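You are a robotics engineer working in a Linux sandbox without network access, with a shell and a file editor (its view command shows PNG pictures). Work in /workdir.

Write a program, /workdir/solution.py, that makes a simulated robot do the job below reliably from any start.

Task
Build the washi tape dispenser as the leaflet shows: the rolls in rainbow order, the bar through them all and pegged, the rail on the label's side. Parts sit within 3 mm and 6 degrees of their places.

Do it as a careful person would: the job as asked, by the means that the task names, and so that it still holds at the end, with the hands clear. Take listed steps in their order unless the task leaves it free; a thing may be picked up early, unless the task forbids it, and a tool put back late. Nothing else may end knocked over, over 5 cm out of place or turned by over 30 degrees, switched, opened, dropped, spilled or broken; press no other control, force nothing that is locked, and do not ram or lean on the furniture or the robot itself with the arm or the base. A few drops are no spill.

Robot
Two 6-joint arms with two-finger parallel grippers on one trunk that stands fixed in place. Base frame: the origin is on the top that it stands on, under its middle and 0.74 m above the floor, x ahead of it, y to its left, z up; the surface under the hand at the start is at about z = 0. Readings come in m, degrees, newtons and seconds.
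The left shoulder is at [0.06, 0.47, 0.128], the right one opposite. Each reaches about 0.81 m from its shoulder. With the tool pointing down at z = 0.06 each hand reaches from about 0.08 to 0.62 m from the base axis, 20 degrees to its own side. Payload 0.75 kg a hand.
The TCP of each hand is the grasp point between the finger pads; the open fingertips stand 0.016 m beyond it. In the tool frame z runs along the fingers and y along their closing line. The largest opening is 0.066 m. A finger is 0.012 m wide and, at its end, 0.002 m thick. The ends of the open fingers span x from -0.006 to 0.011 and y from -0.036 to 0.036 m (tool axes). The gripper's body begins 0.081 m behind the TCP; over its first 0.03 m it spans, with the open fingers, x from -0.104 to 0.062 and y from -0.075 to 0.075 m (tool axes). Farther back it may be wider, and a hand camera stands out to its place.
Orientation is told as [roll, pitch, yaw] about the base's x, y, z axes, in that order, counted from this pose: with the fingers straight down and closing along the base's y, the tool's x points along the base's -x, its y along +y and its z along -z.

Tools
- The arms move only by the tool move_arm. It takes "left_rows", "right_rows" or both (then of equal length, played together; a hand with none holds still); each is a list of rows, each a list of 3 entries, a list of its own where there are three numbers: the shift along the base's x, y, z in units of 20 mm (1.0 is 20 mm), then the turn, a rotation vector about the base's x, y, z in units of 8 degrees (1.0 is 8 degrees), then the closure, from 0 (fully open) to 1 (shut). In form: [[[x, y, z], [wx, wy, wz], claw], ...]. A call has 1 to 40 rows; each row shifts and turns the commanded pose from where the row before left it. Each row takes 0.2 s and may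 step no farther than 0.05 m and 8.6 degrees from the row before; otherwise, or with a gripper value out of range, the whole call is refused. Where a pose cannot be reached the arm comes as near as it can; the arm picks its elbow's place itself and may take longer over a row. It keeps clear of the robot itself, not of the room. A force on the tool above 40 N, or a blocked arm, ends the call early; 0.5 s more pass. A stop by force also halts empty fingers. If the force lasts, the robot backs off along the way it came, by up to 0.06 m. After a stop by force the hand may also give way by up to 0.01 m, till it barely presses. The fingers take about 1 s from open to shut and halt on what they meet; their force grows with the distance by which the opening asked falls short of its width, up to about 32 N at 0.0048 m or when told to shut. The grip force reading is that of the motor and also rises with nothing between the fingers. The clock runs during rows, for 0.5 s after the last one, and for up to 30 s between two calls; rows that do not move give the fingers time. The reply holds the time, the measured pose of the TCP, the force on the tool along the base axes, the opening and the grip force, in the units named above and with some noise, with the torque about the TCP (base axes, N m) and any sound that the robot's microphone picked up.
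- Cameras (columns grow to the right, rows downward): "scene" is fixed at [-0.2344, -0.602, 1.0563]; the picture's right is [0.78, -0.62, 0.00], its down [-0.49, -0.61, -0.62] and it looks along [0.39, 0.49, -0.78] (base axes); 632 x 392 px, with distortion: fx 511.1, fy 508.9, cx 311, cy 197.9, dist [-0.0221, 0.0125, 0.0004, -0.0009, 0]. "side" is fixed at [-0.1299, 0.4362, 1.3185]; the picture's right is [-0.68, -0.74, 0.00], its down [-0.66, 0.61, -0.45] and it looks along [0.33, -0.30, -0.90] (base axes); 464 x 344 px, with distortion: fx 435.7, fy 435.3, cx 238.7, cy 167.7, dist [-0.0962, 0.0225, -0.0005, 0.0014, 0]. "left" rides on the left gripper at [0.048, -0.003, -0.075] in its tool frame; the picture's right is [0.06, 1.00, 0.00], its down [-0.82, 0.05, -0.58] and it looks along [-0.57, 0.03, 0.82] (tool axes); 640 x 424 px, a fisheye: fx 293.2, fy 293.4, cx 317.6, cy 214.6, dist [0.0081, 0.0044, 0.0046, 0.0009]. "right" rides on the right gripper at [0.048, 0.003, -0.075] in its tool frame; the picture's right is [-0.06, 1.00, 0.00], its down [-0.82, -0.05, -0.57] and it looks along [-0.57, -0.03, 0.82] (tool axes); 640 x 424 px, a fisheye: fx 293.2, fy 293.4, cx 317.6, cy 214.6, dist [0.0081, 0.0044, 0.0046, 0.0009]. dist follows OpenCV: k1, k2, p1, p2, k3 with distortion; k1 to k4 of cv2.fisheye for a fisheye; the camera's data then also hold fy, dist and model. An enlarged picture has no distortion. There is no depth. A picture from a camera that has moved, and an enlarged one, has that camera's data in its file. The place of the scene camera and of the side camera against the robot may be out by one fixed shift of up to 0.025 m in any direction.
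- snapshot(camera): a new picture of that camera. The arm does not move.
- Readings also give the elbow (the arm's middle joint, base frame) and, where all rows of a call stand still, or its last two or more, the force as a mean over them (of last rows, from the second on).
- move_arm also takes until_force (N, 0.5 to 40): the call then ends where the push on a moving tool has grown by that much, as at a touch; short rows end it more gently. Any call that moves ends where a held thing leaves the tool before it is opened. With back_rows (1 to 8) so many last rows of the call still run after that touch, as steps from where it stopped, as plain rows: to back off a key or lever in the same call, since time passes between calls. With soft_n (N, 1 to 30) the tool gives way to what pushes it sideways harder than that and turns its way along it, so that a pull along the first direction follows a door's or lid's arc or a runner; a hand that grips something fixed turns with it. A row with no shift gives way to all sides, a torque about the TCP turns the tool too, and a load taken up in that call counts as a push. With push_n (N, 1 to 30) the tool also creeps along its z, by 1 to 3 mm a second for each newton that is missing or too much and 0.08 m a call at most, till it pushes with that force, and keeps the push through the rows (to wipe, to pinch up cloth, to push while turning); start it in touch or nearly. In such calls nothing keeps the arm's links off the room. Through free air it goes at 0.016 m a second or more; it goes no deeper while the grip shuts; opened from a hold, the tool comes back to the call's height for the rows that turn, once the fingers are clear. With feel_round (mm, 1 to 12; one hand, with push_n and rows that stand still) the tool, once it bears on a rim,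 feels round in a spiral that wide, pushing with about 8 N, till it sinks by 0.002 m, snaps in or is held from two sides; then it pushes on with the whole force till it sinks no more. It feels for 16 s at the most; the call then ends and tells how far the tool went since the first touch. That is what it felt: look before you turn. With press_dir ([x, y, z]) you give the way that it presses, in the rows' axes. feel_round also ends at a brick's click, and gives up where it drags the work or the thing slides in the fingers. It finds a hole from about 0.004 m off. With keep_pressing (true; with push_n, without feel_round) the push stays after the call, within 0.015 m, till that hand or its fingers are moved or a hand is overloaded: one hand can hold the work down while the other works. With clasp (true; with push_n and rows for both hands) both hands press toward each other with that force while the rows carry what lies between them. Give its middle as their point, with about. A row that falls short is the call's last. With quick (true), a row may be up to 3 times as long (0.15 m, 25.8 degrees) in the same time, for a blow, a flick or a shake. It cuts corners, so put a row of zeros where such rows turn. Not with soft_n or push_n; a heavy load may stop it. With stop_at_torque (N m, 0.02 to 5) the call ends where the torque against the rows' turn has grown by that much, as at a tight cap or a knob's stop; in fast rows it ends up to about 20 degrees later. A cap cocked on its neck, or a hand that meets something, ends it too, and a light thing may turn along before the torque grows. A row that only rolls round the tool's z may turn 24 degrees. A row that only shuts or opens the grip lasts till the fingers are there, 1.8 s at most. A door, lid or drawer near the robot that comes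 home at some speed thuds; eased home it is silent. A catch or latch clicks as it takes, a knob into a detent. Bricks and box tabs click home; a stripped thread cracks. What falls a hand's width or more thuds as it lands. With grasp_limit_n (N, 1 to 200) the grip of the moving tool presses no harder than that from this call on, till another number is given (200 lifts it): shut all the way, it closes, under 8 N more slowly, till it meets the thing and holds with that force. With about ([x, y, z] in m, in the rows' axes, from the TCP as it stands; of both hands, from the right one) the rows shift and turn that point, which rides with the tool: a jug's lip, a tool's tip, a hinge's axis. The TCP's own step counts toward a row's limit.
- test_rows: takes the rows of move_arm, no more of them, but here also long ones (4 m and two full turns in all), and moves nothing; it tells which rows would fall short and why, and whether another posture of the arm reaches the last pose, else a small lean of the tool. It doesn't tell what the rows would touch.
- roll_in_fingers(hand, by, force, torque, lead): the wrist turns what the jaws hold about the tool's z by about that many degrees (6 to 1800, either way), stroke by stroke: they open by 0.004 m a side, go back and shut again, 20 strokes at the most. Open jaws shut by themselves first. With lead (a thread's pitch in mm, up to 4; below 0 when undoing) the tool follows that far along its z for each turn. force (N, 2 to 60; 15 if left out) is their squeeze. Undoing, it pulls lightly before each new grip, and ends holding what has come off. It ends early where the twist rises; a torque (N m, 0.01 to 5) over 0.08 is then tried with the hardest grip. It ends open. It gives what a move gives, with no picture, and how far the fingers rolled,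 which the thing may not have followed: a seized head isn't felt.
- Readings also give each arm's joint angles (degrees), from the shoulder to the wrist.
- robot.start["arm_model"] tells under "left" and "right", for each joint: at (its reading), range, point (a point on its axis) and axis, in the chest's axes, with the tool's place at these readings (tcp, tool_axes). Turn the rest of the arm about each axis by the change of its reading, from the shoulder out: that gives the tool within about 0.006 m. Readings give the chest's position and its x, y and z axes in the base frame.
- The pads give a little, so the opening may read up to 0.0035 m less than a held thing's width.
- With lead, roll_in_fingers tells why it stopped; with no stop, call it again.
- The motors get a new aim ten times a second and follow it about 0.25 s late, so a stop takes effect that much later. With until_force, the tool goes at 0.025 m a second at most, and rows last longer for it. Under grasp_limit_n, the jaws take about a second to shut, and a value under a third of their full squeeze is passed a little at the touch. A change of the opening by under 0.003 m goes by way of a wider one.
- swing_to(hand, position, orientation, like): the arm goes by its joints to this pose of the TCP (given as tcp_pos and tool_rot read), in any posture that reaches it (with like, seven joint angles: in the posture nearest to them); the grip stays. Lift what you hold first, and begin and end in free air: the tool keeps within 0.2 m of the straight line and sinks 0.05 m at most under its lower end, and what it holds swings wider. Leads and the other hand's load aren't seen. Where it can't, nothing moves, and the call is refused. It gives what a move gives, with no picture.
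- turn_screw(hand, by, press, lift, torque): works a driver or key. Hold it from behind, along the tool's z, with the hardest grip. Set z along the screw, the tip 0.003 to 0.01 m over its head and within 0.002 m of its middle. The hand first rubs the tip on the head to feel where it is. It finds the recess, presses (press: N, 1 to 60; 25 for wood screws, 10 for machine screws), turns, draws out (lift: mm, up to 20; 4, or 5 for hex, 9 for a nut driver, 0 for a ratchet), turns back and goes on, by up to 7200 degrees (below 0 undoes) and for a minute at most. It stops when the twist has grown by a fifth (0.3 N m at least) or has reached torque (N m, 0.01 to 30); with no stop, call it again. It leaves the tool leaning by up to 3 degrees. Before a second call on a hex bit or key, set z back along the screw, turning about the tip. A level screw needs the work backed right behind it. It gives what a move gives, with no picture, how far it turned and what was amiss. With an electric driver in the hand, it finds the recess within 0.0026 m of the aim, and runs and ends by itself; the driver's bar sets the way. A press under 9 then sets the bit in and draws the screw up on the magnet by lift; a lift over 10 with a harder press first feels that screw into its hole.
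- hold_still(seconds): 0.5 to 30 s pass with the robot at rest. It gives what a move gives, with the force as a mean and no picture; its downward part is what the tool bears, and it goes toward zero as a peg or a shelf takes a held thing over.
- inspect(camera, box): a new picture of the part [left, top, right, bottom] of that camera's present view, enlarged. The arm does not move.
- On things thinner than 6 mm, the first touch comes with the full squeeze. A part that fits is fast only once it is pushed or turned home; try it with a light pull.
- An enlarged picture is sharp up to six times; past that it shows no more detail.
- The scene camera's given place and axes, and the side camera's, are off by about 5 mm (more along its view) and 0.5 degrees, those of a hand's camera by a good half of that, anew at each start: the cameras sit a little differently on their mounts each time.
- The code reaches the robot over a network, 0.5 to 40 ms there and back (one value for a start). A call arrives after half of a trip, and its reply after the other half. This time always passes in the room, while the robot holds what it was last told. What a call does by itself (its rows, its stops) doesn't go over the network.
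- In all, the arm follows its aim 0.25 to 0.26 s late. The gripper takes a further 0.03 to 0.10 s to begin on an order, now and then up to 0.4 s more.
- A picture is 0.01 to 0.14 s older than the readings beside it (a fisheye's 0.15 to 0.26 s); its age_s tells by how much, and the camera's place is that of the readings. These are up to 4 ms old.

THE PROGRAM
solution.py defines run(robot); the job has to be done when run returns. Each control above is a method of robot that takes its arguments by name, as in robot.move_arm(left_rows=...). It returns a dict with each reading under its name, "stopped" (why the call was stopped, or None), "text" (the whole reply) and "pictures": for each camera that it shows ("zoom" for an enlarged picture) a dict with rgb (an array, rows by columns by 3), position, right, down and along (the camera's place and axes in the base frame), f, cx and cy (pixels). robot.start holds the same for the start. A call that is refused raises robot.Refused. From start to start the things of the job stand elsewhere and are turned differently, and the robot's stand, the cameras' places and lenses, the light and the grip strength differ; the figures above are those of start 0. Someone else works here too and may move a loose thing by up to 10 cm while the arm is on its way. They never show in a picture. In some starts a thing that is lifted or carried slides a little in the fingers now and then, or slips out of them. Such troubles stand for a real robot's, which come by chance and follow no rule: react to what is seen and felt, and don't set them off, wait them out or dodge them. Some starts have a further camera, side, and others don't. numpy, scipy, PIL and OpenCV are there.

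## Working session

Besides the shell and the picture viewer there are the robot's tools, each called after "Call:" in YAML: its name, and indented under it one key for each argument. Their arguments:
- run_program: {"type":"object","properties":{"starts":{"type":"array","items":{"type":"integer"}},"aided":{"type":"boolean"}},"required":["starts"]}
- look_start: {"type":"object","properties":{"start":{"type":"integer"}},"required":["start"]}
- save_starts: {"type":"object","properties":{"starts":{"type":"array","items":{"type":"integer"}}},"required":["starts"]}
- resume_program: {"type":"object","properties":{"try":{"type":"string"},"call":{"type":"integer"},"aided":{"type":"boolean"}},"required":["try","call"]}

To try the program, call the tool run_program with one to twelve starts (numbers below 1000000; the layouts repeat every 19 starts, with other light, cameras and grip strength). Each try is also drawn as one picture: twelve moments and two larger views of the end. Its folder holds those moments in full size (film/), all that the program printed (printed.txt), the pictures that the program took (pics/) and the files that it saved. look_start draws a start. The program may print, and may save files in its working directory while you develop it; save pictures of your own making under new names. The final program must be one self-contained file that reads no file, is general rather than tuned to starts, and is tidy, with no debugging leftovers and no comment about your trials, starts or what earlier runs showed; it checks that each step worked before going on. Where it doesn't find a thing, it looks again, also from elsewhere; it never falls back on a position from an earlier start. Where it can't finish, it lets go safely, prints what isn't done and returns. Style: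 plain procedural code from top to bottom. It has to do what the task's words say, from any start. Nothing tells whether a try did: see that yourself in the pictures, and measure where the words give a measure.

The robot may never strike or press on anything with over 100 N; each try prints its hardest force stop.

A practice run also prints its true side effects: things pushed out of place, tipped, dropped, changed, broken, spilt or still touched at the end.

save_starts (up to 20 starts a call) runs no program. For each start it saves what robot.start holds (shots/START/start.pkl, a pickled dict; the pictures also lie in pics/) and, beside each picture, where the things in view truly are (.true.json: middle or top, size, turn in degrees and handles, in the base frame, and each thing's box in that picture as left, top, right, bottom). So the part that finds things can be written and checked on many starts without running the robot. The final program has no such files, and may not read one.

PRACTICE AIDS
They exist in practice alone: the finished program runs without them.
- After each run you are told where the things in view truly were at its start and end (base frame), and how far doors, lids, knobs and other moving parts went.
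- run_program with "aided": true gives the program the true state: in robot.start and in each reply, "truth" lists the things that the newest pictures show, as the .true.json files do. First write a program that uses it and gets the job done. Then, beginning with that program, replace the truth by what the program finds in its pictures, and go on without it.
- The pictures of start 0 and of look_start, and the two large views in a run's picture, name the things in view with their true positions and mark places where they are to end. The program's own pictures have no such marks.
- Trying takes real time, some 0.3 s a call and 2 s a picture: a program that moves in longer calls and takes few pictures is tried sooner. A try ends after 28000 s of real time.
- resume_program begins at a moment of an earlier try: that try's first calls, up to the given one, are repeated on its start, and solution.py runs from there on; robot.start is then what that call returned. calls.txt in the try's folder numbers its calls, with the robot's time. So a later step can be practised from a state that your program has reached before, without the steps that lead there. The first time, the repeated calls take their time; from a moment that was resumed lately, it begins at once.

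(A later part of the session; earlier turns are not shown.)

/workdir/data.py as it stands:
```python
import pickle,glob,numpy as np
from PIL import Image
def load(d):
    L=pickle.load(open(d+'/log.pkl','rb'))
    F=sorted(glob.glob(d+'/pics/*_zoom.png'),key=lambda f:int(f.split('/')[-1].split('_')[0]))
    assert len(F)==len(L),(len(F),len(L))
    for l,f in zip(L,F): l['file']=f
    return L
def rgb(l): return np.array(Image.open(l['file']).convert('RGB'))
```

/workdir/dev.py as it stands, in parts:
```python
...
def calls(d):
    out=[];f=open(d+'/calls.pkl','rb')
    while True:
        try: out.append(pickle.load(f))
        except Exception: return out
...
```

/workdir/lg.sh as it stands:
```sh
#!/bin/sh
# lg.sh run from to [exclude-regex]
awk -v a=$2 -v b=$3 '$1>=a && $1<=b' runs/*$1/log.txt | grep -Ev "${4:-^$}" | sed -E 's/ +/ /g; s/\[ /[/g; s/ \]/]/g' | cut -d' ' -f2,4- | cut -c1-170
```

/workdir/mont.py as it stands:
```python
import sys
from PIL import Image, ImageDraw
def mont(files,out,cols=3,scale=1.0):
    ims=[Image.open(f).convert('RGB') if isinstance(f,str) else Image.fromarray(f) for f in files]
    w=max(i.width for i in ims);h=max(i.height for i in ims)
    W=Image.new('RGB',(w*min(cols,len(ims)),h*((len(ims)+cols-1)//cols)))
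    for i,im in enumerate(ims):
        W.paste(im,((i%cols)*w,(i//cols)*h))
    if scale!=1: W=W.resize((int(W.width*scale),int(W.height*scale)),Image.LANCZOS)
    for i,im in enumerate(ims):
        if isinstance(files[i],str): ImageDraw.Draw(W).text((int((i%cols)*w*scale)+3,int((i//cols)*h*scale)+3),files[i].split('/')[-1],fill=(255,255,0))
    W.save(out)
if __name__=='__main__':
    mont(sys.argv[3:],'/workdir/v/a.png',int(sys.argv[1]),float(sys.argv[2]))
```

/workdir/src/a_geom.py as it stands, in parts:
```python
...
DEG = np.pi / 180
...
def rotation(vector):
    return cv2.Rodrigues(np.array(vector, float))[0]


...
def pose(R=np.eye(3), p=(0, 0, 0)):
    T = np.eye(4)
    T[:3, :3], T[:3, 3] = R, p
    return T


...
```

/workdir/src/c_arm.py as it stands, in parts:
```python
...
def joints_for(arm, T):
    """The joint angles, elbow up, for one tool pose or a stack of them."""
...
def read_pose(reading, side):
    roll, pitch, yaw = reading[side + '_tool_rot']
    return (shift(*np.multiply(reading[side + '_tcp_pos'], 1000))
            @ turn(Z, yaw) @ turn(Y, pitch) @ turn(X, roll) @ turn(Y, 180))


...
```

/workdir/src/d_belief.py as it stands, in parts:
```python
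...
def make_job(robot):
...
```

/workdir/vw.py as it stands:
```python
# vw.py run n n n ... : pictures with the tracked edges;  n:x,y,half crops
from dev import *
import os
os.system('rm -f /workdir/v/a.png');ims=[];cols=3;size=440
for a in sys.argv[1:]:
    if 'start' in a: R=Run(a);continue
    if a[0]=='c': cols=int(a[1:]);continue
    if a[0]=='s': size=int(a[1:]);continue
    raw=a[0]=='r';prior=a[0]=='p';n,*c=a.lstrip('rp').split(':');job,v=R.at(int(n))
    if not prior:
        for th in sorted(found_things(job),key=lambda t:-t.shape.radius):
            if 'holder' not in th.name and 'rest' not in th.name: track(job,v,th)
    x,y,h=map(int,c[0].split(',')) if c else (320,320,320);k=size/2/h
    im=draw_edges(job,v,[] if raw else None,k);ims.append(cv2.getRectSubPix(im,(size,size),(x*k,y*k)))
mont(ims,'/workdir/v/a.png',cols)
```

```bash
cd /workdir && cat > /tmp/t3.py <<'EOF'
from dev import *
import re
for d,ns in (('016_start36',(361,455,456)),('016_start28',(471,472)),('016_start31',(648,649,650))):
    C=calls('runs/'+d)
    for n in ns:
        nm,kw,r=C[n];print(n,r['stopped'],r['clock'],' '.join(l for l in r['text'].split('\n') if not re.match('(left|right|chest|clock)[_ :a-z]*:',l))[:600])
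    arm=make_job(Record(start=C[0][2])).arms[0];T=read_pose(C[0][2],'left')
    for n,(nm,kw,r) in enumerate(C[:ns[-1]+1]):
        Q=[]
        for m,w,_ in kw.get('left_rows',[]):
            T=pose(rotation(np.array(w)*8*DEG)@T[:3,:3],T[:3,3]+np.array(m)*20);Q.append(joints_for(arm,T)/DEG)
        if n in ns[-3:-1]: print(np.array(Q)[::-7][::-1].round(),joints_for(arm,read_pose(r,'left'))/DEG)
EOF
./py /tmp/t3.py
```

```text
361 None 408.0 left joints allow a turn about the tool's z of: [80.0, -260.0]
455 None 524.2 left joints allow a turn about the tool's z of: [90.0, -260.0]
456 None 525.1 left hand out of reach, approached as far as the arm can: row 1 (row 1: the arm is stretched; short by 0.023 m and 4.0 degrees) left joints allow a turn about the tool's z of: [90.0, -250.0]
[[-39.  21.  89.   8.  75. -69.]
 [-46.  32.  70.   1.  82. -28.]
 [-54.  43.  52.  -5.  88.  13.]
 [-61.  54.  33. -12.  95.  55.]
 [-67.  64.  17. -18. 101.  90.]] [-66.68  67.69   9.18 -18.97 105.87  88.53]
[[-53.  26.  83.   6.  79. -82.]
 [-57.  36.  65.   0.  85. -39.]
 [-62.  46.  47.  -6.  91.   5.]
 [-67.  56.  29. -12.  96.  48.]
 [-71.  65.  14. -17. 101.  86.]] [-70.51  69.78   4.67 -18.78 107.11  84.27]
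471 None 604.8 left joints allow a turn about the tool's z of: [230.0, -120.0]
472 None 607.0 left joints allow a turn about the tool's z of: [260.0, -90.0]
[[-76.  48.  54.  49.  40.  82.]
 [-68.  35.  67.  29.  40.  53.]
 [-60.  22.  80.   9.  40.  25.]
 [-53.  14.  92.  -7.  40.   1.]
 [-45.   9. 106. -26.  40. -26.]
 [-38.   4. 120. -44.  40. -52.]] [-38.39   3.19 120.03 -41.03  39.95 -54.84]
648 None 911.8 left joints allow a turn about the tool's z of: [330.0, -20.0]
649 None 912.5 left hand out of reach, approached as far as the arm can: row 1 (row 1: the arm would meet the robot's body; short by 0.022 m and 4.0 degrees) left joints allow a turn about the tool's z of: [90.0, 0.0]
650 None 913.5 left hand out of reach, approached as far as the arm can: row 2 (row 2: the arm would meet the robot's body; short by 0.021 m and 4.0 degrees) left joints allow a turn about the tool's z of: [0.0, -20.0]
[[ -16.  -32.   93.   -9.  104.   11.]
 [ -37.  -34.   80.   -8.  102.   -5.]
 [ -63.  -24.   69.    4.   82.  -52.]
 [ -89.  -14.   57.   17.   63. -100.]
 [-115.   -4.   46.   29.   43. -148.]
 [-121.    7.   50.   36.   51. -154.]] [-121.26    7.84   48.09   37.22   52.78 -154.02]
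[[-121.    9.   51.   37.   54. -153.]
 [-125.   26.   59.   47.   71. -152.]
 [-127.   39.   66.   55.   86. -151.]] [-121.44    8.73   48.63   37.99   53.57 -154.28]
```

```bash
cd /workdir && grep -l test_rows exp/*.py runs/*/calls.txt | head; grep -h -A3 "test_rows" exp/e*.py | head -20;  grep -h -i "fall short\|reach" runs/00*/printed.txt | cut -c1-300 | sort | uniq -c | sort -rn | head -6; ./lg.sh 016_start28 468 476;  ./py vw.py 016_start35 621 620 016_start23 670 669 016_start19 352 016_start23 334 c3 s440
```

```text
runs/004_start0/calls.txt
      1 0.17977213859558105 {'stopped': None, 'text': 'left hand would fall short: row 1 (row 1: the arm is stretched; short by 0.095 m and 0.0 degrees; no clear posture reaches the last pose from here)', 'left hand would fall short': 'row 1 (row 1: the arm is stretched; short by 0.095 m and 0.0 degrees; no
      1 0.0807046890258789 {'stopped': None, 'text': 'every row is in reach', 'every row is in reach': '', 'truth': [{'name': 'dispenser base', 'centre': [0.404, -0.126, 0.015], 'size': [0.17, 0.08, 0.03], 'yaw': 51.0, 'tilt': 0, 'foot_top_z': [0.0, 0.03]}, {'name': 'dotted tape roll', 'centre': [0.163, 0.1
469 see base r468:s0.90 c0.81 L320 d1.0/0.2 l469:s0.72 c0.68 L395 d0.5/0.2
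469 see blue roll r468:s0.93 c0.87 L126 d1.2/1.2 l469:s0.91 c0.91 L108 d0.6/1.5
469 watch -> [0.1 0.6 0.5 0.3 -0. 0.] 
469 mount -> DONE blue roll [0.1 0.6 0.5 0.3 -0. 0.] [3s]
469 mount violet roll
469 grip_values -> [inf 2.7 6.7 inf inf 10.7] 
469 first_grip -> 
470 take_hold left violet roll pad[0. 0. 0.] z[-0.7 0. -0.7] y[0. -1. -0.] q[-39.9 14.2 130.7 -84.2 31.9 -60.1]
472 SETBACK the left arm fell short of its aim
473 mount violet roll
473 grip_values -> [inf 2.7 6.7 inf inf 10.7] 
473 first_grip -> 
473 take_hold left violet roll pad[0. 0. 0.] z[-0.7 0. -0.7] y[0. -1. -0.] q[-39.1 14.4 131.4 -86.6 32.8 -56.9]
476 see violet roll l476:s0.94 c0.99 L160 d1.0/0.2
476 see roll holder l476:s0.93 c0.90 L552 d1.7/0.4
```

View /workdir/v/a.png

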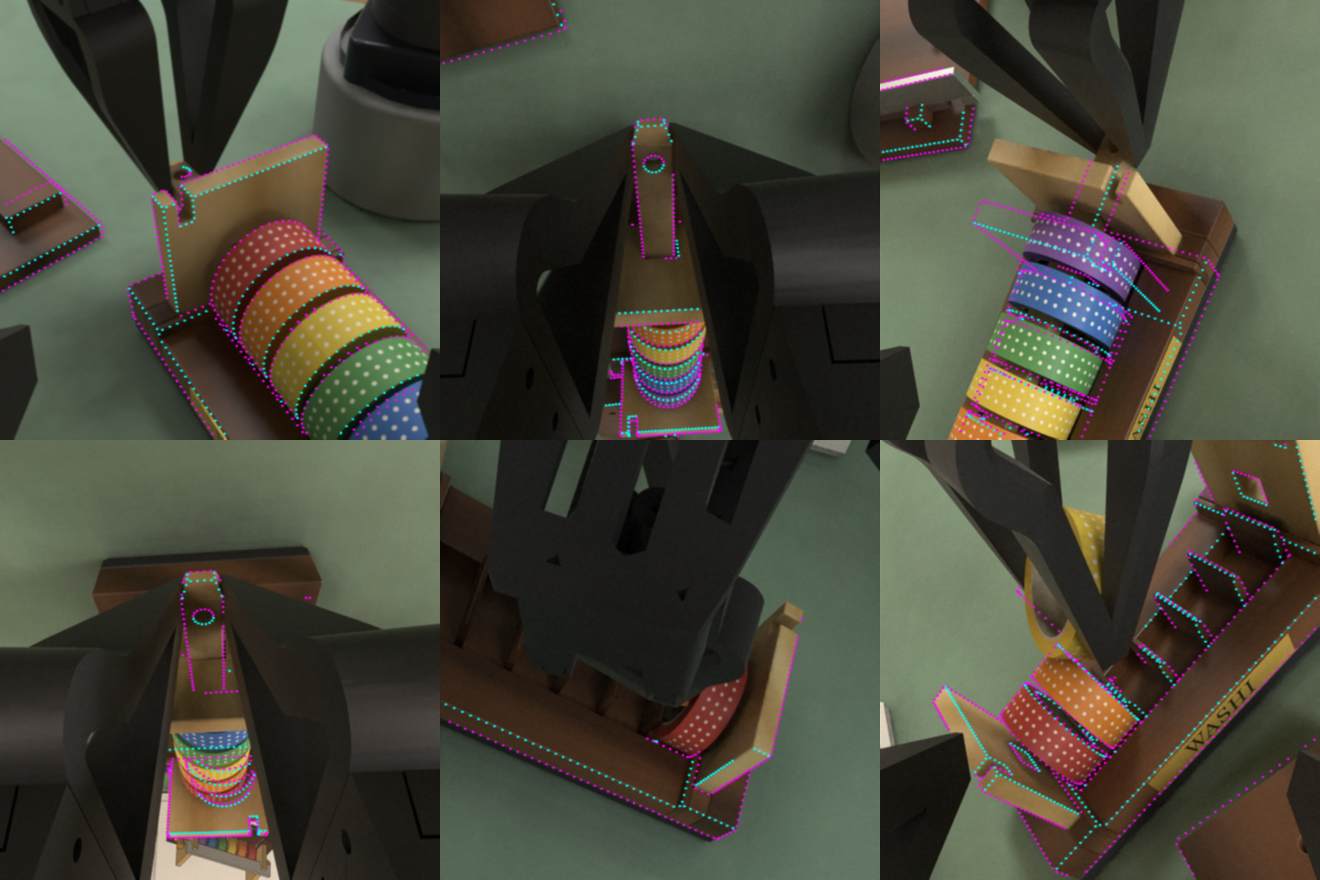

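```bash
cd /workdir && wc -l src/*.py && cat build.sh && cat ed.py
```

```text
  173 src/a_geom.py
  104 src/b_parts.py
   74 src/c_arm.py
  134 src/d_belief.py
  185 src/e_vision.py
  256 src/f_find.py
  111 src/g_motion.py
  220 src/h_plan.py
  149 src/i_look.py
  288 src/j_skill.py
  126 src/k_job.py
 1820 total
#!/bin/sh
# build.sh [extra files]: concatenates the sources
cd /workdir; cat src/*.py "$@" > solution.py
import re,glob
def _f(key):
    return glob.glob(f'/workdir/src/{key}*.py')[0]
def sub(key,old,new):
    p=_f(key);s=open(p).read();assert s.count(old)==1,(s.count(old),old);open(p,'w').write(s.replace(old,new))
def put(text,key=None,after=None):
    """replaces (or adds) each top-level def in text"""
    for part in re.split(r'\n\n\n(?=def )',text.strip('\n')):
        name=re.match(r'def (\w+)',part).group(1)
        for p in sorted(glob.glob('/workdir/src/*.py')):
            s=open(p).read();m=re.search(r'^def %s\(.*?(?=\n\n\n|\n*\Z)'%name,s,re.S|re.M)
            if m: open(p,'w').write(s[:m.start()]+part+s[m.end():]);break
        else:
            for p in sorted(glob.glob('/workdir/src/*.py')) if after else []:
                s=open(p).read();m=re.search(r'^def %s\(.*?(?=\n\n\n|\n*\Z)'%after,s,re.S|re.M)
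                if m: open(p,'w').write(s[:m.end()]+'\n\n\n'+part+s[m.end():]);break
            else: open(_f(key),'a').write('\n\n'+part+'\n')
        after=name
def drop(*names):
    for name in names:
        for p in sorted(glob.glob('/workdir/src/*.py')):
            s=open(p).read();m=re.search(r'\n\n\ndef %s\(.*?(?=\n\n\n|\n*\Z)'%name,s,re.S)
            if m: open(p,'w').write(s[:m.start()]+s[m.end():]);break
        else: assert 0,name
def show(*names):
    s=''.join(open(p).read() for p in sorted(glob.glob('/workdir/src/*.py')))
    for name in names: print(re.search(r'^def %s\(.*?(?=\n\n\n|\n*\Z)'%name,s,re.S|re.M).group(0)+'\n')
if __name__=='__main__':
    import sys;show(*sys.argv[1:])
```

```bash
cd /workdir && cat src/a_geom.py src/b_parts.py src/c_arm.py src/d_belief.py
```

```text
import itertools
from types import SimpleNamespace as Record

import cv2
import numpy as np
from scipy.linalg import block_diag
from scipy.spatial import ConvexHull
from scipy.spatial.distance import cdist

DEG = np.pi / 180
X, Y, Z = np.eye(3)
FAR = 30.0


# ---------------------------------------------------------------- poses

def unit(v):
    return v / (np.linalg.norm(v, axis=-1, keepdims=True) + 1e-12)


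def wrap(angle):
    return (angle + np.pi) % (2 * np.pi) - np.pi


def rotation(vector):
    return cv2.Rodrigues(np.array(vector, float))[0]


def rotvec(R):
    sine = 0.5 * np.array([R[2, 1] - R[1, 2], R[0, 2] - R[2, 0], R[1, 0] - R[0, 1]])
    angle = np.arctan2(np.linalg.norm(sine), 0.5 * (np.trace(R[:3, :3]) - 1))
    if angle > 3:
        return cv2.Rodrigues(np.ascontiguousarray(R[:3, :3]))[0].ravel()
    return unit(sine) * angle


def pose(R=np.eye(3), p=(0, 0, 0)):
    T = np.eye(4)
    T[:3, :3], T[:3, 3] = R, p
    return T


def shift(x=0.0, y=0.0, z=0.0):
    return pose(p=(x, y, z))


def turn(axis, degrees):
    return pose(rotation(axis * degrees * DEG))


def inverse(T):
    return pose(T[:3, :3].T, -T[:3, :3].T @ T[:3, 3])


def apply(T, points):
    return np.asarray(points, float) @ T[:3, :3].T + T[:3, 3]


def nudge(step):
    """The pose of a small step: three shifts, then a rotation vector."""
    return pose(rotation(step[3:]), step[:3])


def step_of(T):
    return np.r_[T[:3, 3], rotvec(T)]


def adjoint(T):
    """Carries a small step from the frame T into the frame that T is given in."""
    R, A = T[:3, :3], np.zeros((6, 6))
    A[:3, :3] = A[3:, 3:] = R
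    A[:3, 3:] = np.cross(T[:3, 3], R.T).T
    return A


def gap(A, B):
    """Distance in mm and angle in degrees between two poses."""
    return np.linalg.norm(A[:3, 3] - B[:3, 3]), np.linalg.norm(rotvec(A[:3, :3].T @ B[:3, :3])) / DEG


def spread(mm, degrees):
    """A covariance of a pose from its standard deviations."""
    return np.diag(np.r_[np.ones(3) * mm, np.ones(3) * degrees * DEG] ** 2)


# ---------------------------------------------------------------- solids and their edges

def block(x, y, z):
    return np.array(list(itertools.product(x, y, z)), float)


def circle(radius, z, corners=32, centre=(0, 0)):
    a = np.arange(corners) * 2 * np.pi / corners
    return np.c_[centre[0] + radius * np.cos(a), centre[1] + radius * np.sin(a), np.full(corners, z)]


def turned(*rings, corners=32):
    """The corners of a round solid from its rings, each a radius and a height."""
    return np.vstack([circle(radius, z, corners) for radius, z in rings])


def edge_samples(a, b, normal_1, normal_2, pitch):
    """Rows of point, direction, the two face normals and the length that the point stands for."""
    length = np.linalg.norm(b - a)
    count = max(1, round(length / pitch))
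    return [np.r_[a + (b - a) * (k + 0.5) / count, (b - a) / length, normal_1, normal_2, length / count]
            for k in range(count)]


def make_shape(solids, outlines=(), pitch=3.0):
    """A shape from the corners of convex solids and from closed outlines drawn on their faces."""
    planes, rows = [], []
    for corners in solids:
        hull = ConvexHull(corners)
        planes.append(np.unique(hull.equations.round(5) + 0.0, axis=0))
        for face, neighbours in enumerate(hull.neighbors):
            for k, other in enumerate(neighbours):
                n1, n2 = hull.equations[face, :3], hull.equations[other, :3]
                if other > face and n1 @ n2 < 0.9999:
                    rows += edge_samples(*corners[np.delete(hull.simplices[face], k)], n1, n2, pitch)
    rows = np.array(rows)
    real = np.ones(len(rows), bool)
    for a, b in ((slice(6, 9), slice(9, 12)), (slice(9, 12), slice(6, 9))):
        inward = unit(rows[:, a] * np.sum(rows[:, a] * rows[:, b], 1, keepdims=True) - rows[:, b])
        beside = rows[:, :3] + 0.05 * rows[:, a] + 0.2 * inward
        for eq in planes:
            real &= (beside @ eq[:, :3].T + eq[:, 3]).max(1) > 0
    rows = list(rows[real])
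    for corners, normal in outlines:
        corners = np.array(corners, float)
        for a, b in zip(corners, np.roll(corners, -1, 0)):
            inward = unit(np.cross(normal, b - a))
            rows += edge_samples(a, b, normal, inward * np.sign(inward @ (corners.mean(0) - a)), pitch)
    corners, rows = np.vstack(solids), np.array(rows)
    low, high = corners.min(0), corners.max(0)
    return Record(solids=solids, outlines=outlines, planes=planes, edges=rows, points=np.vstack([corners, rows[:, :3]]),
                  low=low, high=high, middle=(low + high) / 2,
                  radius=np.linalg.norm(corners - (low + high) / 2, axis=1).max())


def hidden_by(shape, eye, points, pad=-0.05):
    """Which of the lines from the eye to the points pass through the shape (all in its frame)."""
    hidden = np.zeros(len(points), bool)
    rays = points - eye
    for eq in shape.planes:
        start = eq[:, :3] @ eye + eq[:, 3] - pad
        slope = rays @ eq[:, :3].T + 1e-12
        at = -start / slope
        enter = np.where(slope < 0, at, 0).max(1).clip(0)
        leave = np.where(slope > 0, at, 1).min(1).clip(max=1)
        hidden |= enter < leave
    return hidden


def distance_to(shape, points, limit):
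    """A lower bound of the distance from a shape to the nearest of the points; below 0 inside."""
    points = points[np.all((points > shape.low - limit) & (points < shape.high + limit), 1)]
    if not len(points):
        return limit
    return min(limit, *((eq[:, :3] @ points.T + eq[:, 3:]).max(0).min() for eq in shape.planes))


def lowest(bodies):
    return min((shape.points @ T[2, :3]).min() + T[2, 3] for shape, T in bodies)


def clearance(first, second, room=FAR):
    """The room between two lists of (shape, pose), up to a limit; below 0 if they meet."""
    for (a, A), (b, B) in itertools.product(first, second):
        if room > 0 and np.linalg.norm(apply(A, a.middle) - apply(B, b.middle)) < a.radius + b.radius + room:
            T = inverse(B) @ A
            room = distance_to(a, apply(inverse(T), b.points), distance_to(b, apply(T, a.points), room))
    return room


# ---------------------------------------------------------------- the things of the job (mm)

RAINBOW = ('red', 'orange', 'yellow', 'green', 'blue', 'violet')
BOTH = (-1, 1)
HALF_TURNS = [turn(axis, 180) for axis in (X, Y, Z)]

POCKET_PITCH, CHEEK_X, HOLE_X = 19.15, 66.2, 79.1
BASE = make_shape(
    [block((-85, 85), (-39.8, 39.8), (7.4, 8))]
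    + [block((-59, 59), (17.6 * s, 39.8 * s), (8, 19)) for s in BOTH]
    + [block((a * s, b * s), (-39.8, 39.8), (8, 23)) for s in BOTH for a, b in ((59, 61.7), (70.7, 85))]
    + [block((61.7 * s, 70.7 * s), (30.6 * t, 39.8 * t), (8, 23)) for s in BOTH for t in BOTH]
    + [np.vstack([block((-1.45, 1.45), (-14, 14), (8, 25.5)), block((-0.4, 0.4), (-14, 14), [29])])
       + X * k * POCKET_PITCH for k in range(-3, 4)])
CHEEK = make_shape(
    [block((-4, 4), (-30, 30), (-28.4, 20.8))] + [block((-4, 4), y, (20.8, 28.9)) for y in ((-30, -25.3), (-20, 30))],
    [(block([4 * s], (-7, 7), (-3.7, 6.4))[[0, 1, 3, 2]], X * s) for s in BOTH], pitch=2)
ROLL = make_shape([turned((21, -7.5), (21, 7.5), corners=48)], [(circle(16, 7.5 * s), Z * s) for s in BOTH])
BAR = make_shape([np.vstack([block((-85.6, 85.6), (-5.9, 5.9), (-3.9, 3.9)), block((-91, 91), (-3.8, 3.8), (-2.1, 2.1))])],
                 [(circle(3.1, 3.9 * t, 16, (HOLE_X * s, 0)), Z * t) for s in BOTH for t in BOTH], pitch=2)
PEG = make_shape([turned((6.4, 0), (6.4, 10.8), (4, 13), corners=24),
                  turned((2.35, 0), (2.35, -10.4), (1.1, -14), corners=24)], pitch=1.5)
RAIL = make_shape([block((-80, 80), (-2, 2), (-6, 10))]
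                  + [block(x, (-2, 2), (-10, -6)) for x in ((-80, -71), (-61.7, 61.7), (71, 80))])
BAR_REST = make_shape([block((-70, 70), (-45, 45), (0, 6))]
                      + [block((40 * s, 50 * s), y, (6, 13.8)) for s in BOTH for y in ((-40, -12), (15.7, 23.5), (28.5, 36.5))])
PARTS_HOLDER = make_shape([block((-105, 105), (-35, 35), (0, 6))]
                          + [block(x, (-35, 35), (6, 22)) for x in ((-105, -80), (-70, -25), (-15, 105))])
ROLL_HOLDER = make_shape([block((-150, 150), (-30, 30), (0, 7))]
                         + [block((-150, 150), (15 * s, 30 * s), (7, 14)) for s in BOTH], pitch=5)
LEAFLET = make_shape([np.vstack([block((-210, 210), (-96, 96), [0]), block((-210, 210), [0], [265])])], pitch=10)
WALL = make_shape([block((690, 800), (-900, 900), (0, 900))], pitch=900)

# Each material's colour as ln(R/G), ln(B/G) and ln(G), less the table's: the means, then the deviations.
MATERIALS = {
    'table': ((0, 0, -0.15), (0.04, 0.045, 0.4)),
    'black': ((0.13, 0.15, -1.5), (0.07, 0.08, 0.5)),
    'white': ((0.17, 0.13, 0.3), (0.06, 0.06, 0.35)),
    'dark wood': ((0.44, -0.08, -0.98), (0.13, 0.12, 0.42)),
    'light wood': ((0.32, -0.18, 0.05), (0.07, 0.08, 0.4)),
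    'brass': ((0.37, -0.65, -0.15), (0.12, 0.3, 0.5)),
    'red': ((0.94, 0.01, -0.6), (0.18, 0.1, 0.45)),
    'orange': ((0.6, -0.54, -0.15), (0.11, 0.19, 0.42)),
    'yellow': ((0.3, -0.66, 0.13), (0.06, 0.2, 0.42)),
    'green': ((-0.23, -0.32, -0.08), (0.12, 0.11, 0.45)),
    'blue': ((-0.19, 0.52, -0.3), (0.17, 0.15, 0.45)),
    'violet': ((0.44, 0.6, -0.52), (0.1, 0.17, 0.45)),
}


def make_kind(shape, material, rests, grips=(), same=(), twins=(), yaws=180, top_only=False, home=None):
    """rests: how it may lie, as (pose, doubt in height, doubt in tilt); same, twins: turns that leave it quite
    or nearly alike; yaws: the turn about the vertical after which it looks alike; home: its holder."""
    grips = [grip for grip in grips if clearance(fingers_at(grip.T, grip.width + 3), [(shape, shift())], 1) > 0.8]
    return Record(shape=shape, material=material, rests=rests, grips=grips, same=[shift(), *same], twins=twins,
                  yaws=yaws, top_only=top_only, home=home, is_part=len(rests) > 1, is_round=len(same) > 4,
                  rough=spread(0.1, 0.1) if grips else spread(1.5, 0.7))


def grips_round(axis, point, width, short, cost=0.0, spins=(0,)):
    """Tool poses that close along an axis through a point, from all sides; the pads stay short of the point."""
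    across = pose(np.c_[np.roll(axis, -1), axis, np.roll(axis, 1)], point)
    return [Record(T=turn(Z, spin) @ across @ turn(Y, side) @ turn(Z, flip) @ shift(z=-short) @ inverse(PADS),
                   width=width, cost=cost) for spin in spins for side in range(0, 360, 15) for flip in (0, 180)]


def kinds_of_things():
    over, flat, spins = turn(Y, 90), [(shift(), 0.1, 0.1)], range(0, 180, 15)
    all_round = [turn(Z, a) for a in range(0, 360, 15)]
    kinds = {'base': make_kind(BASE, 'dark wood', flat, grips_round(X, (0, 0, 23), 41.2, 0))}
    roll = make_kind(
        ROLL, None, [(shift(z=29) @ over, 1, 1.5), (shift(z=21), 3, 3)]
        + [(shift(z=26) @ turn(Y, 35 * s), 4, 20) for s in BOTH],
        grips_round(Y, (0, 0, 0), 42, 0, 0, spins) + grips_round(Y, (0, 0, 0), 42, 3.5, 3, spins)
        + grips_round(Z, (0, 0, 0), 15, 19.5, 3),
        same=all_round[1:] + [T @ HALF_TURNS[0] for T in all_round], home='roll holder')
    kinds |= {colour + ' roll': Record(**vars(roll) | {'material': colour}) for colour in RAINBOW}
    kinds['roll holder'] = make_kind(ROLL_HOLDER, 'light wood', flat, top_only=True)
    kinds['bar'] = make_kind(
        BAR, 'light wood', [(T, 0.3, 0.3) for T in (shift(z=18), shift(z=4), shift(z=6) @ turn(X, 90))],
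        [grip for x in (-83, -30, 30, 83) for grip in grips_round(Y, (x, 0, 0), 12, 0)]
        + grips_round(Y, (0, 0, 0), 12, 3) + grips_round(Z, (0, 0, 0), 8, 2, 1), same=HALF_TURNS, home='bar rest')
    for grip in kinds['bar'].grips:
        camera_looks_away = grip.T[0, 0] * grip.T[0, 3] < -40
        grip.cost += 4 * camera_looks_away
    kinds['first cheek'] = kinds['second cheek'] = make_kind(
        CHEEK, 'light wood', [(shift(z=35), 1, 1), (shift(z=4) @ over, 1, 1)]
        + [(shift(z=22) @ turn(Y, 55 * s), 8, 15) for s in BOTH],
        grips_round(X, (0, 0, 0), 8, 18) + grips_round(Y, (0, 0, 0), 60, 3, 4) + grips_round(Z, (0, 0, 0), 58, 3, 3),
        twins=[turn(X, a) @ turn(Z, b) for a in (0, 90, 180, 270) for b in (0, 180)][1:], home='parts holder')
    kinds['parts holder'] = make_kind(PARTS_HOLDER, 'dark wood', flat, twins=HALF_TURNS[2:])
    kinds['bar rest'] = make_kind(BAR_REST, 'dark wood', flat, twins=HALF_TURNS[2:])
    kinds['rail'] = make_kind(
        RAIL, 'white', [(shift(z=16), 0.3, 1), (shift(z=2) @ turn(X, 90), 1, 1)],
        [grip for x in (-25, 25) for grip in grips_round(Y, (x, 0, 0), 4, 1) + grips_round(Z, (x, 0, 0), 20, 4.5, 3)],
        same=HALF_TURNS[2:], twins=HALF_TURNS[:1], top_only=True, home='bar rest')
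    kinds['first peg'] = kinds['second peg'] = make_kind(
        PEG, 'brass', [(T, 0.5, 3) for T in (shift(z=6.5) @ over, shift(z=13) @ turn(Y, 180), shift(z=14))],
        grips_round(Y, (0, 0, 6.5), 13, 3.5, 0, spins) + grips_round(Y, (0, 0, -9), 5, 2.5, 1, spins)
        + grips_round(Z, (0, 0, -0.5), 27, 3.5, 4),
        same=all_round[1:], yaws=360)
    return kinds


# ---------------------------------------------------------------- the arms

UPPER_ARM, FOREARM, HAND = np.hypot(300, 60), 300.0, 199.8
JOINT_LOW = np.array([-170, -85, 14, -150, 15, -166]) * DEG
JOINT_HIGH = np.array([170, 78, 160, 150, 121, 166]) * DEG
OPENING, FINGERTIP = 66.0, 16.0

PADS = shift(x=3.2, z=10)
FINGERS = {s: make_shape([np.vstack([block((-1.4, 8.6), (0, 1.55 * s), [FINGERTIP]),
                                     block((-23, 20.7), (5.9 * s, 27.8 * s), [-44]),
                                     block((-23, 21), (6.5 * s, 28 * s), [-54]),
                                     block((-16, 16), (6.5 * s, 28 * s), [-81])])], pitch=2) for s in BOTH}
PALM = make_shape([block((-24, 24), (-75, 75), (-112, -81)), block((20, 63), (-18, 18), (-100, -68)),
                   block((-112, -20), (-25, 25), (-160, -102)), block((-40, 32), (-36, 36), (-235, -100))], pitch=8)
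FOREARM_TUBE = make_shape([block((-30, 30), (-30, 30), (-FOREARM, 0))], pitch=15)
MAST = make_shape([turned((48, 0), (48, 40), corners=12), turned((35, 40), (35, 700), corners=12)], pitch=10)
SHOULDER = make_shape([turned((100, 0), (100, 12), corners=12), turned((70, 12), (70, 170), corners=12)], pitch=10)


def forward(arm, q):
    """The tool's pose at these joint angles, and the step in its own frame that each joint gives it."""
    waist = rotation(Z * q[0])
    elbow = arm.shoulder + UPPER_ARM * waist @ rotation(Y * q[1])[:, 2]
    forearm = waist @ rotation(Y * (q[1] + q[2])) @ rotation(Z * q[3])
    wrist = elbow + FOREARM * forearm[:, 2]
    R = forearm @ rotation(Y * q[4]) @ rotation(Z * q[5])
    tcp = wrist + HAND * R[:, 2]
    axes = np.array([Z, waist[:, 1], waist[:, 1], forearm[:, 2], forearm[:, 1], R[:, 2]])
    levers = tcp - np.array([arm.shoulder, arm.shoulder, elbow, wrist, wrist, wrist])
    return pose(R, tcp), np.c_[np.cross(axes, levers) @ R, axes @ R].T


def joints_for(arm, T):
    """The joint angles, elbow up, for one tool pose or a stack of them."""
    wrist = T[..., :3, 3] - HAND * T[..., :3, 2] - arm.shoulder
    waist, out = np.arctan2(wrist[..., 1], wrist[..., 0]), np.hypot(wrist[..., 0], wrist[..., 1])
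    span = out ** 2 + wrist[..., 2] ** 2
    elbow = np.arccos(np.clip((span - UPPER_ARM ** 2 - FOREARM ** 2) / (2 * UPPER_ARM * FOREARM), -1, 1))
    lift = np.arctan2(out, wrist[..., 2]) - np.arctan2(FOREARM * np.sin(elbow), UPPER_ARM + FOREARM * np.cos(elbow))
    c, s, C, S = (f(a)[..., None] for a in (waist, lift + elbow) for f in (np.cos, np.sin))
    ahead, y = c * T[..., 0, :3] + s * T[..., 1, :3], c * T[..., 1, :3] - s * T[..., 0, :3]
    x, z = C * ahead - S * T[..., 2, :3], S * ahead + C * T[..., 2, :3]
    return np.stack([waist, lift, elbow, np.arctan2(y[..., 2], x[..., 2]), np.arccos(np.clip(z[..., 2], -1, 1)),
                     np.arctan2(z[..., 1], -z[..., 0])], -1)


def joint_room(q):
    """Degrees to the nearest joint limit."""
    return np.minimum(q - JOINT_LOW, JOINT_HIGH - q).min(-1) / DEG


def fingers_at(T, width):
    return [(FINGERS[s], T @ shift(y=s * width / 2)) for s in BOTH]


def hand_at(T, width):
    return fingers_at(T, width) + [(PALM, T)]


def opening_for(grip):
    return min(OPENING, grip.width + 13)


def read_pose(reading, side):
    roll, pitch, yaw = reading[side + '_tool_rot']
    return (shift(*np.multiply(reading[side + '_tcp_pos'], 1000))
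            @ turn(Z, yaw) @ turn(Y, pitch) @ turn(X, roll) @ turn(Y, 180))


def camera_pose(picture):
    u, _, v = np.linalg.svd(np.c_[picture['right'], picture['down'], picture['along']])
    return pose(u @ v, np.multiply(picture['position'], 1000))


# ---------------------------------------------------------------- where things are: one Kalman filter
# Its state holds each arm's joint offsets, the bend of each hand, each camera's seat and each thing's pose
# in its parent, which is the room, a hand or the base.

BEND = spread(1.0, 0.4)


def add_frame(job, cov, **fields):
    size = len(job.cov)
    job.cov = np.pad(job.cov, (0, 6))
    job.cov[size:, size:] = cov
    job.frames.append(Record(at=slice(size, size + 6), **fields))
    return job.frames[-1]


def make_job(robot):
    start = robot.start
    job = Record(robot=robot, reading=start, cov=np.zeros((0, 0)), frames=[], arms=[], things={},
                 palette=make_palette(), fixtures={'mast': (MAST, shift())})
    for side in ('left', 'right'):
        shoulder = 1000 * np.add(start['arm_model'][side]['point'][1], start['chest position'])
        T = read_pose(start, side)
        arm = add_frame(job, np.diag(np.array([1.2, 1.2, 1.2, 2.5, 2.5, 2.5]) * DEG) ** 2, side=side, parent=None,
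                        shoulder=shoulder, offset=np.zeros(6), width=OPENING, claw=0.0, aim=T, sag=np.zeros(6),
                        lens=start['pictures'][side], table=None, held=None, grip=None, way_out=None,
                        number=len(job.arms))
        arm.q = joints_for(arm, T)
        arm.tool = add_frame(job, BEND, parent=arm, T=shift())
        arm.camera = add_frame(job, spread(3, 0.25), parent=arm.tool, T=inverse(T) @ camera_pose(arm.lens))
        job.arms.append(arm)
        job.fixtures[side] = (SHOULDER, shift(*shoulder[:2]))
    for name, kind in kinds_of_things().items():
        job.things[name] = add_frame(job, 0, name=name, parent=None, T=shift(), seat=shift(), found=False,
                                     known=False, astray=False, **vars(kind))
    return job


def is_arm(frame):
    return hasattr(frame, 'offset')


def other_arm(job, arm):
    return job.arms[1 - arm.number]


def found_things(job):
    return [thing for thing in job.things.values() if thing.found]


def world(frame):
    if frame is None:
        return shift()
    return forward(frame, frame.q + frame.offset)[0] if is_arm(frame) else world(frame.parent) @ frame.T


def sensitivity(job, frame):
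    """How the filter's state moves a frame, as a step in the frame's own axes."""
    G = np.zeros((6, len(job.cov)))
    if is_arm(frame):
        G[:, frame.at] = forward(frame, frame.q + frame.offset)[1]
    elif frame is not None:
        G = adjoint(inverse(frame.T)) @ sensitivity(job, frame.parent)
        if frame.at is not None:
            G[:, frame.at] += np.eye(6)
    return G


def relative(job, frame, origin):
    """A frame's pose as seen from another, and how the state moves it there."""
    T = inverse(world(origin)) @ world(frame)
    return T, sensitivity(job, frame) - adjoint(inverse(T)) @ sensitivity(job, origin)


def set_joints(job, arm, q):
    """Takes new joint readings; the hand's bend is forgotten as the posture changes."""
    keep = np.exp(-0.004 - np.linalg.norm(q - arm.q) / (60 * DEG))
    at, arm.q = arm.tool.at, q
    arm.tool.T = nudge(keep * step_of(arm.tool.T))
    job.cov[at] *= keep
    job.cov[:, at] *= keep
    job.cov[at, at] += (1 - keep ** 2) * BEND


def doubt_in(axes, frame, mm, degrees):
    """A covariance given about some axes of the room, as one of the frame's own step."""
    A = adjoint(inverse(world(frame)) @ axes)
    return A @ spread(np.array(mm), np.array(degrees)) @ A.T


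def level_doubt(frame, mm, degrees):
    return doubt_in(shift(*world(frame)[:3, 3]), frame, mm, degrees)


def put_frame(job, frame, parent, T):
    """Sets a frame anew at a pose in the room, with no doubt yet."""
    frame.parent, frame.T = parent, inverse(world(parent)) @ T
    job.cov[frame.at] = job.cov[:, frame.at] = 0


def attach(job, frame, parent):
    """Lets a frame ride with a new parent, or stand in the room; what is known of its pose stays."""
    A = np.eye(len(job.cov))
    frame.T, A[frame.at] = relative(job, frame, parent)
    frame.parent, job.cov = parent, A @ job.cov @ A.T


def loosen(job, frame, cov):
    job.cov[frame.at, frame.at] += cov


def absorb(job, H, fit, rough=0):
    """Corrects the state by a measurement in information form; rough is the error that its model adds."""
    across = job.cov @ H.T
    gain = across @ np.linalg.inv(fit.information @ (H @ across + rough) + np.eye(6))
    step = gain @ fit.pull
    job.cov -= gain @ fit.information @ across.T
    job.cov = (job.cov + job.cov.T) / 2
    for frame in job.frames:
        if is_arm(frame):
            frame.offset = frame.offset + step[frame.at]
        else:
            frame.T = frame.T @ nudge(step[frame.at])


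def saved_belief(job):
    return job.cov.copy(), [dict(vars(frame)) for frame in job.frames]


def restore_belief(job, saved):
    job.cov = saved[0].copy()
    for frame, fields in zip(job.frames, saved[1]):
        vars(frame).update(fields)
```

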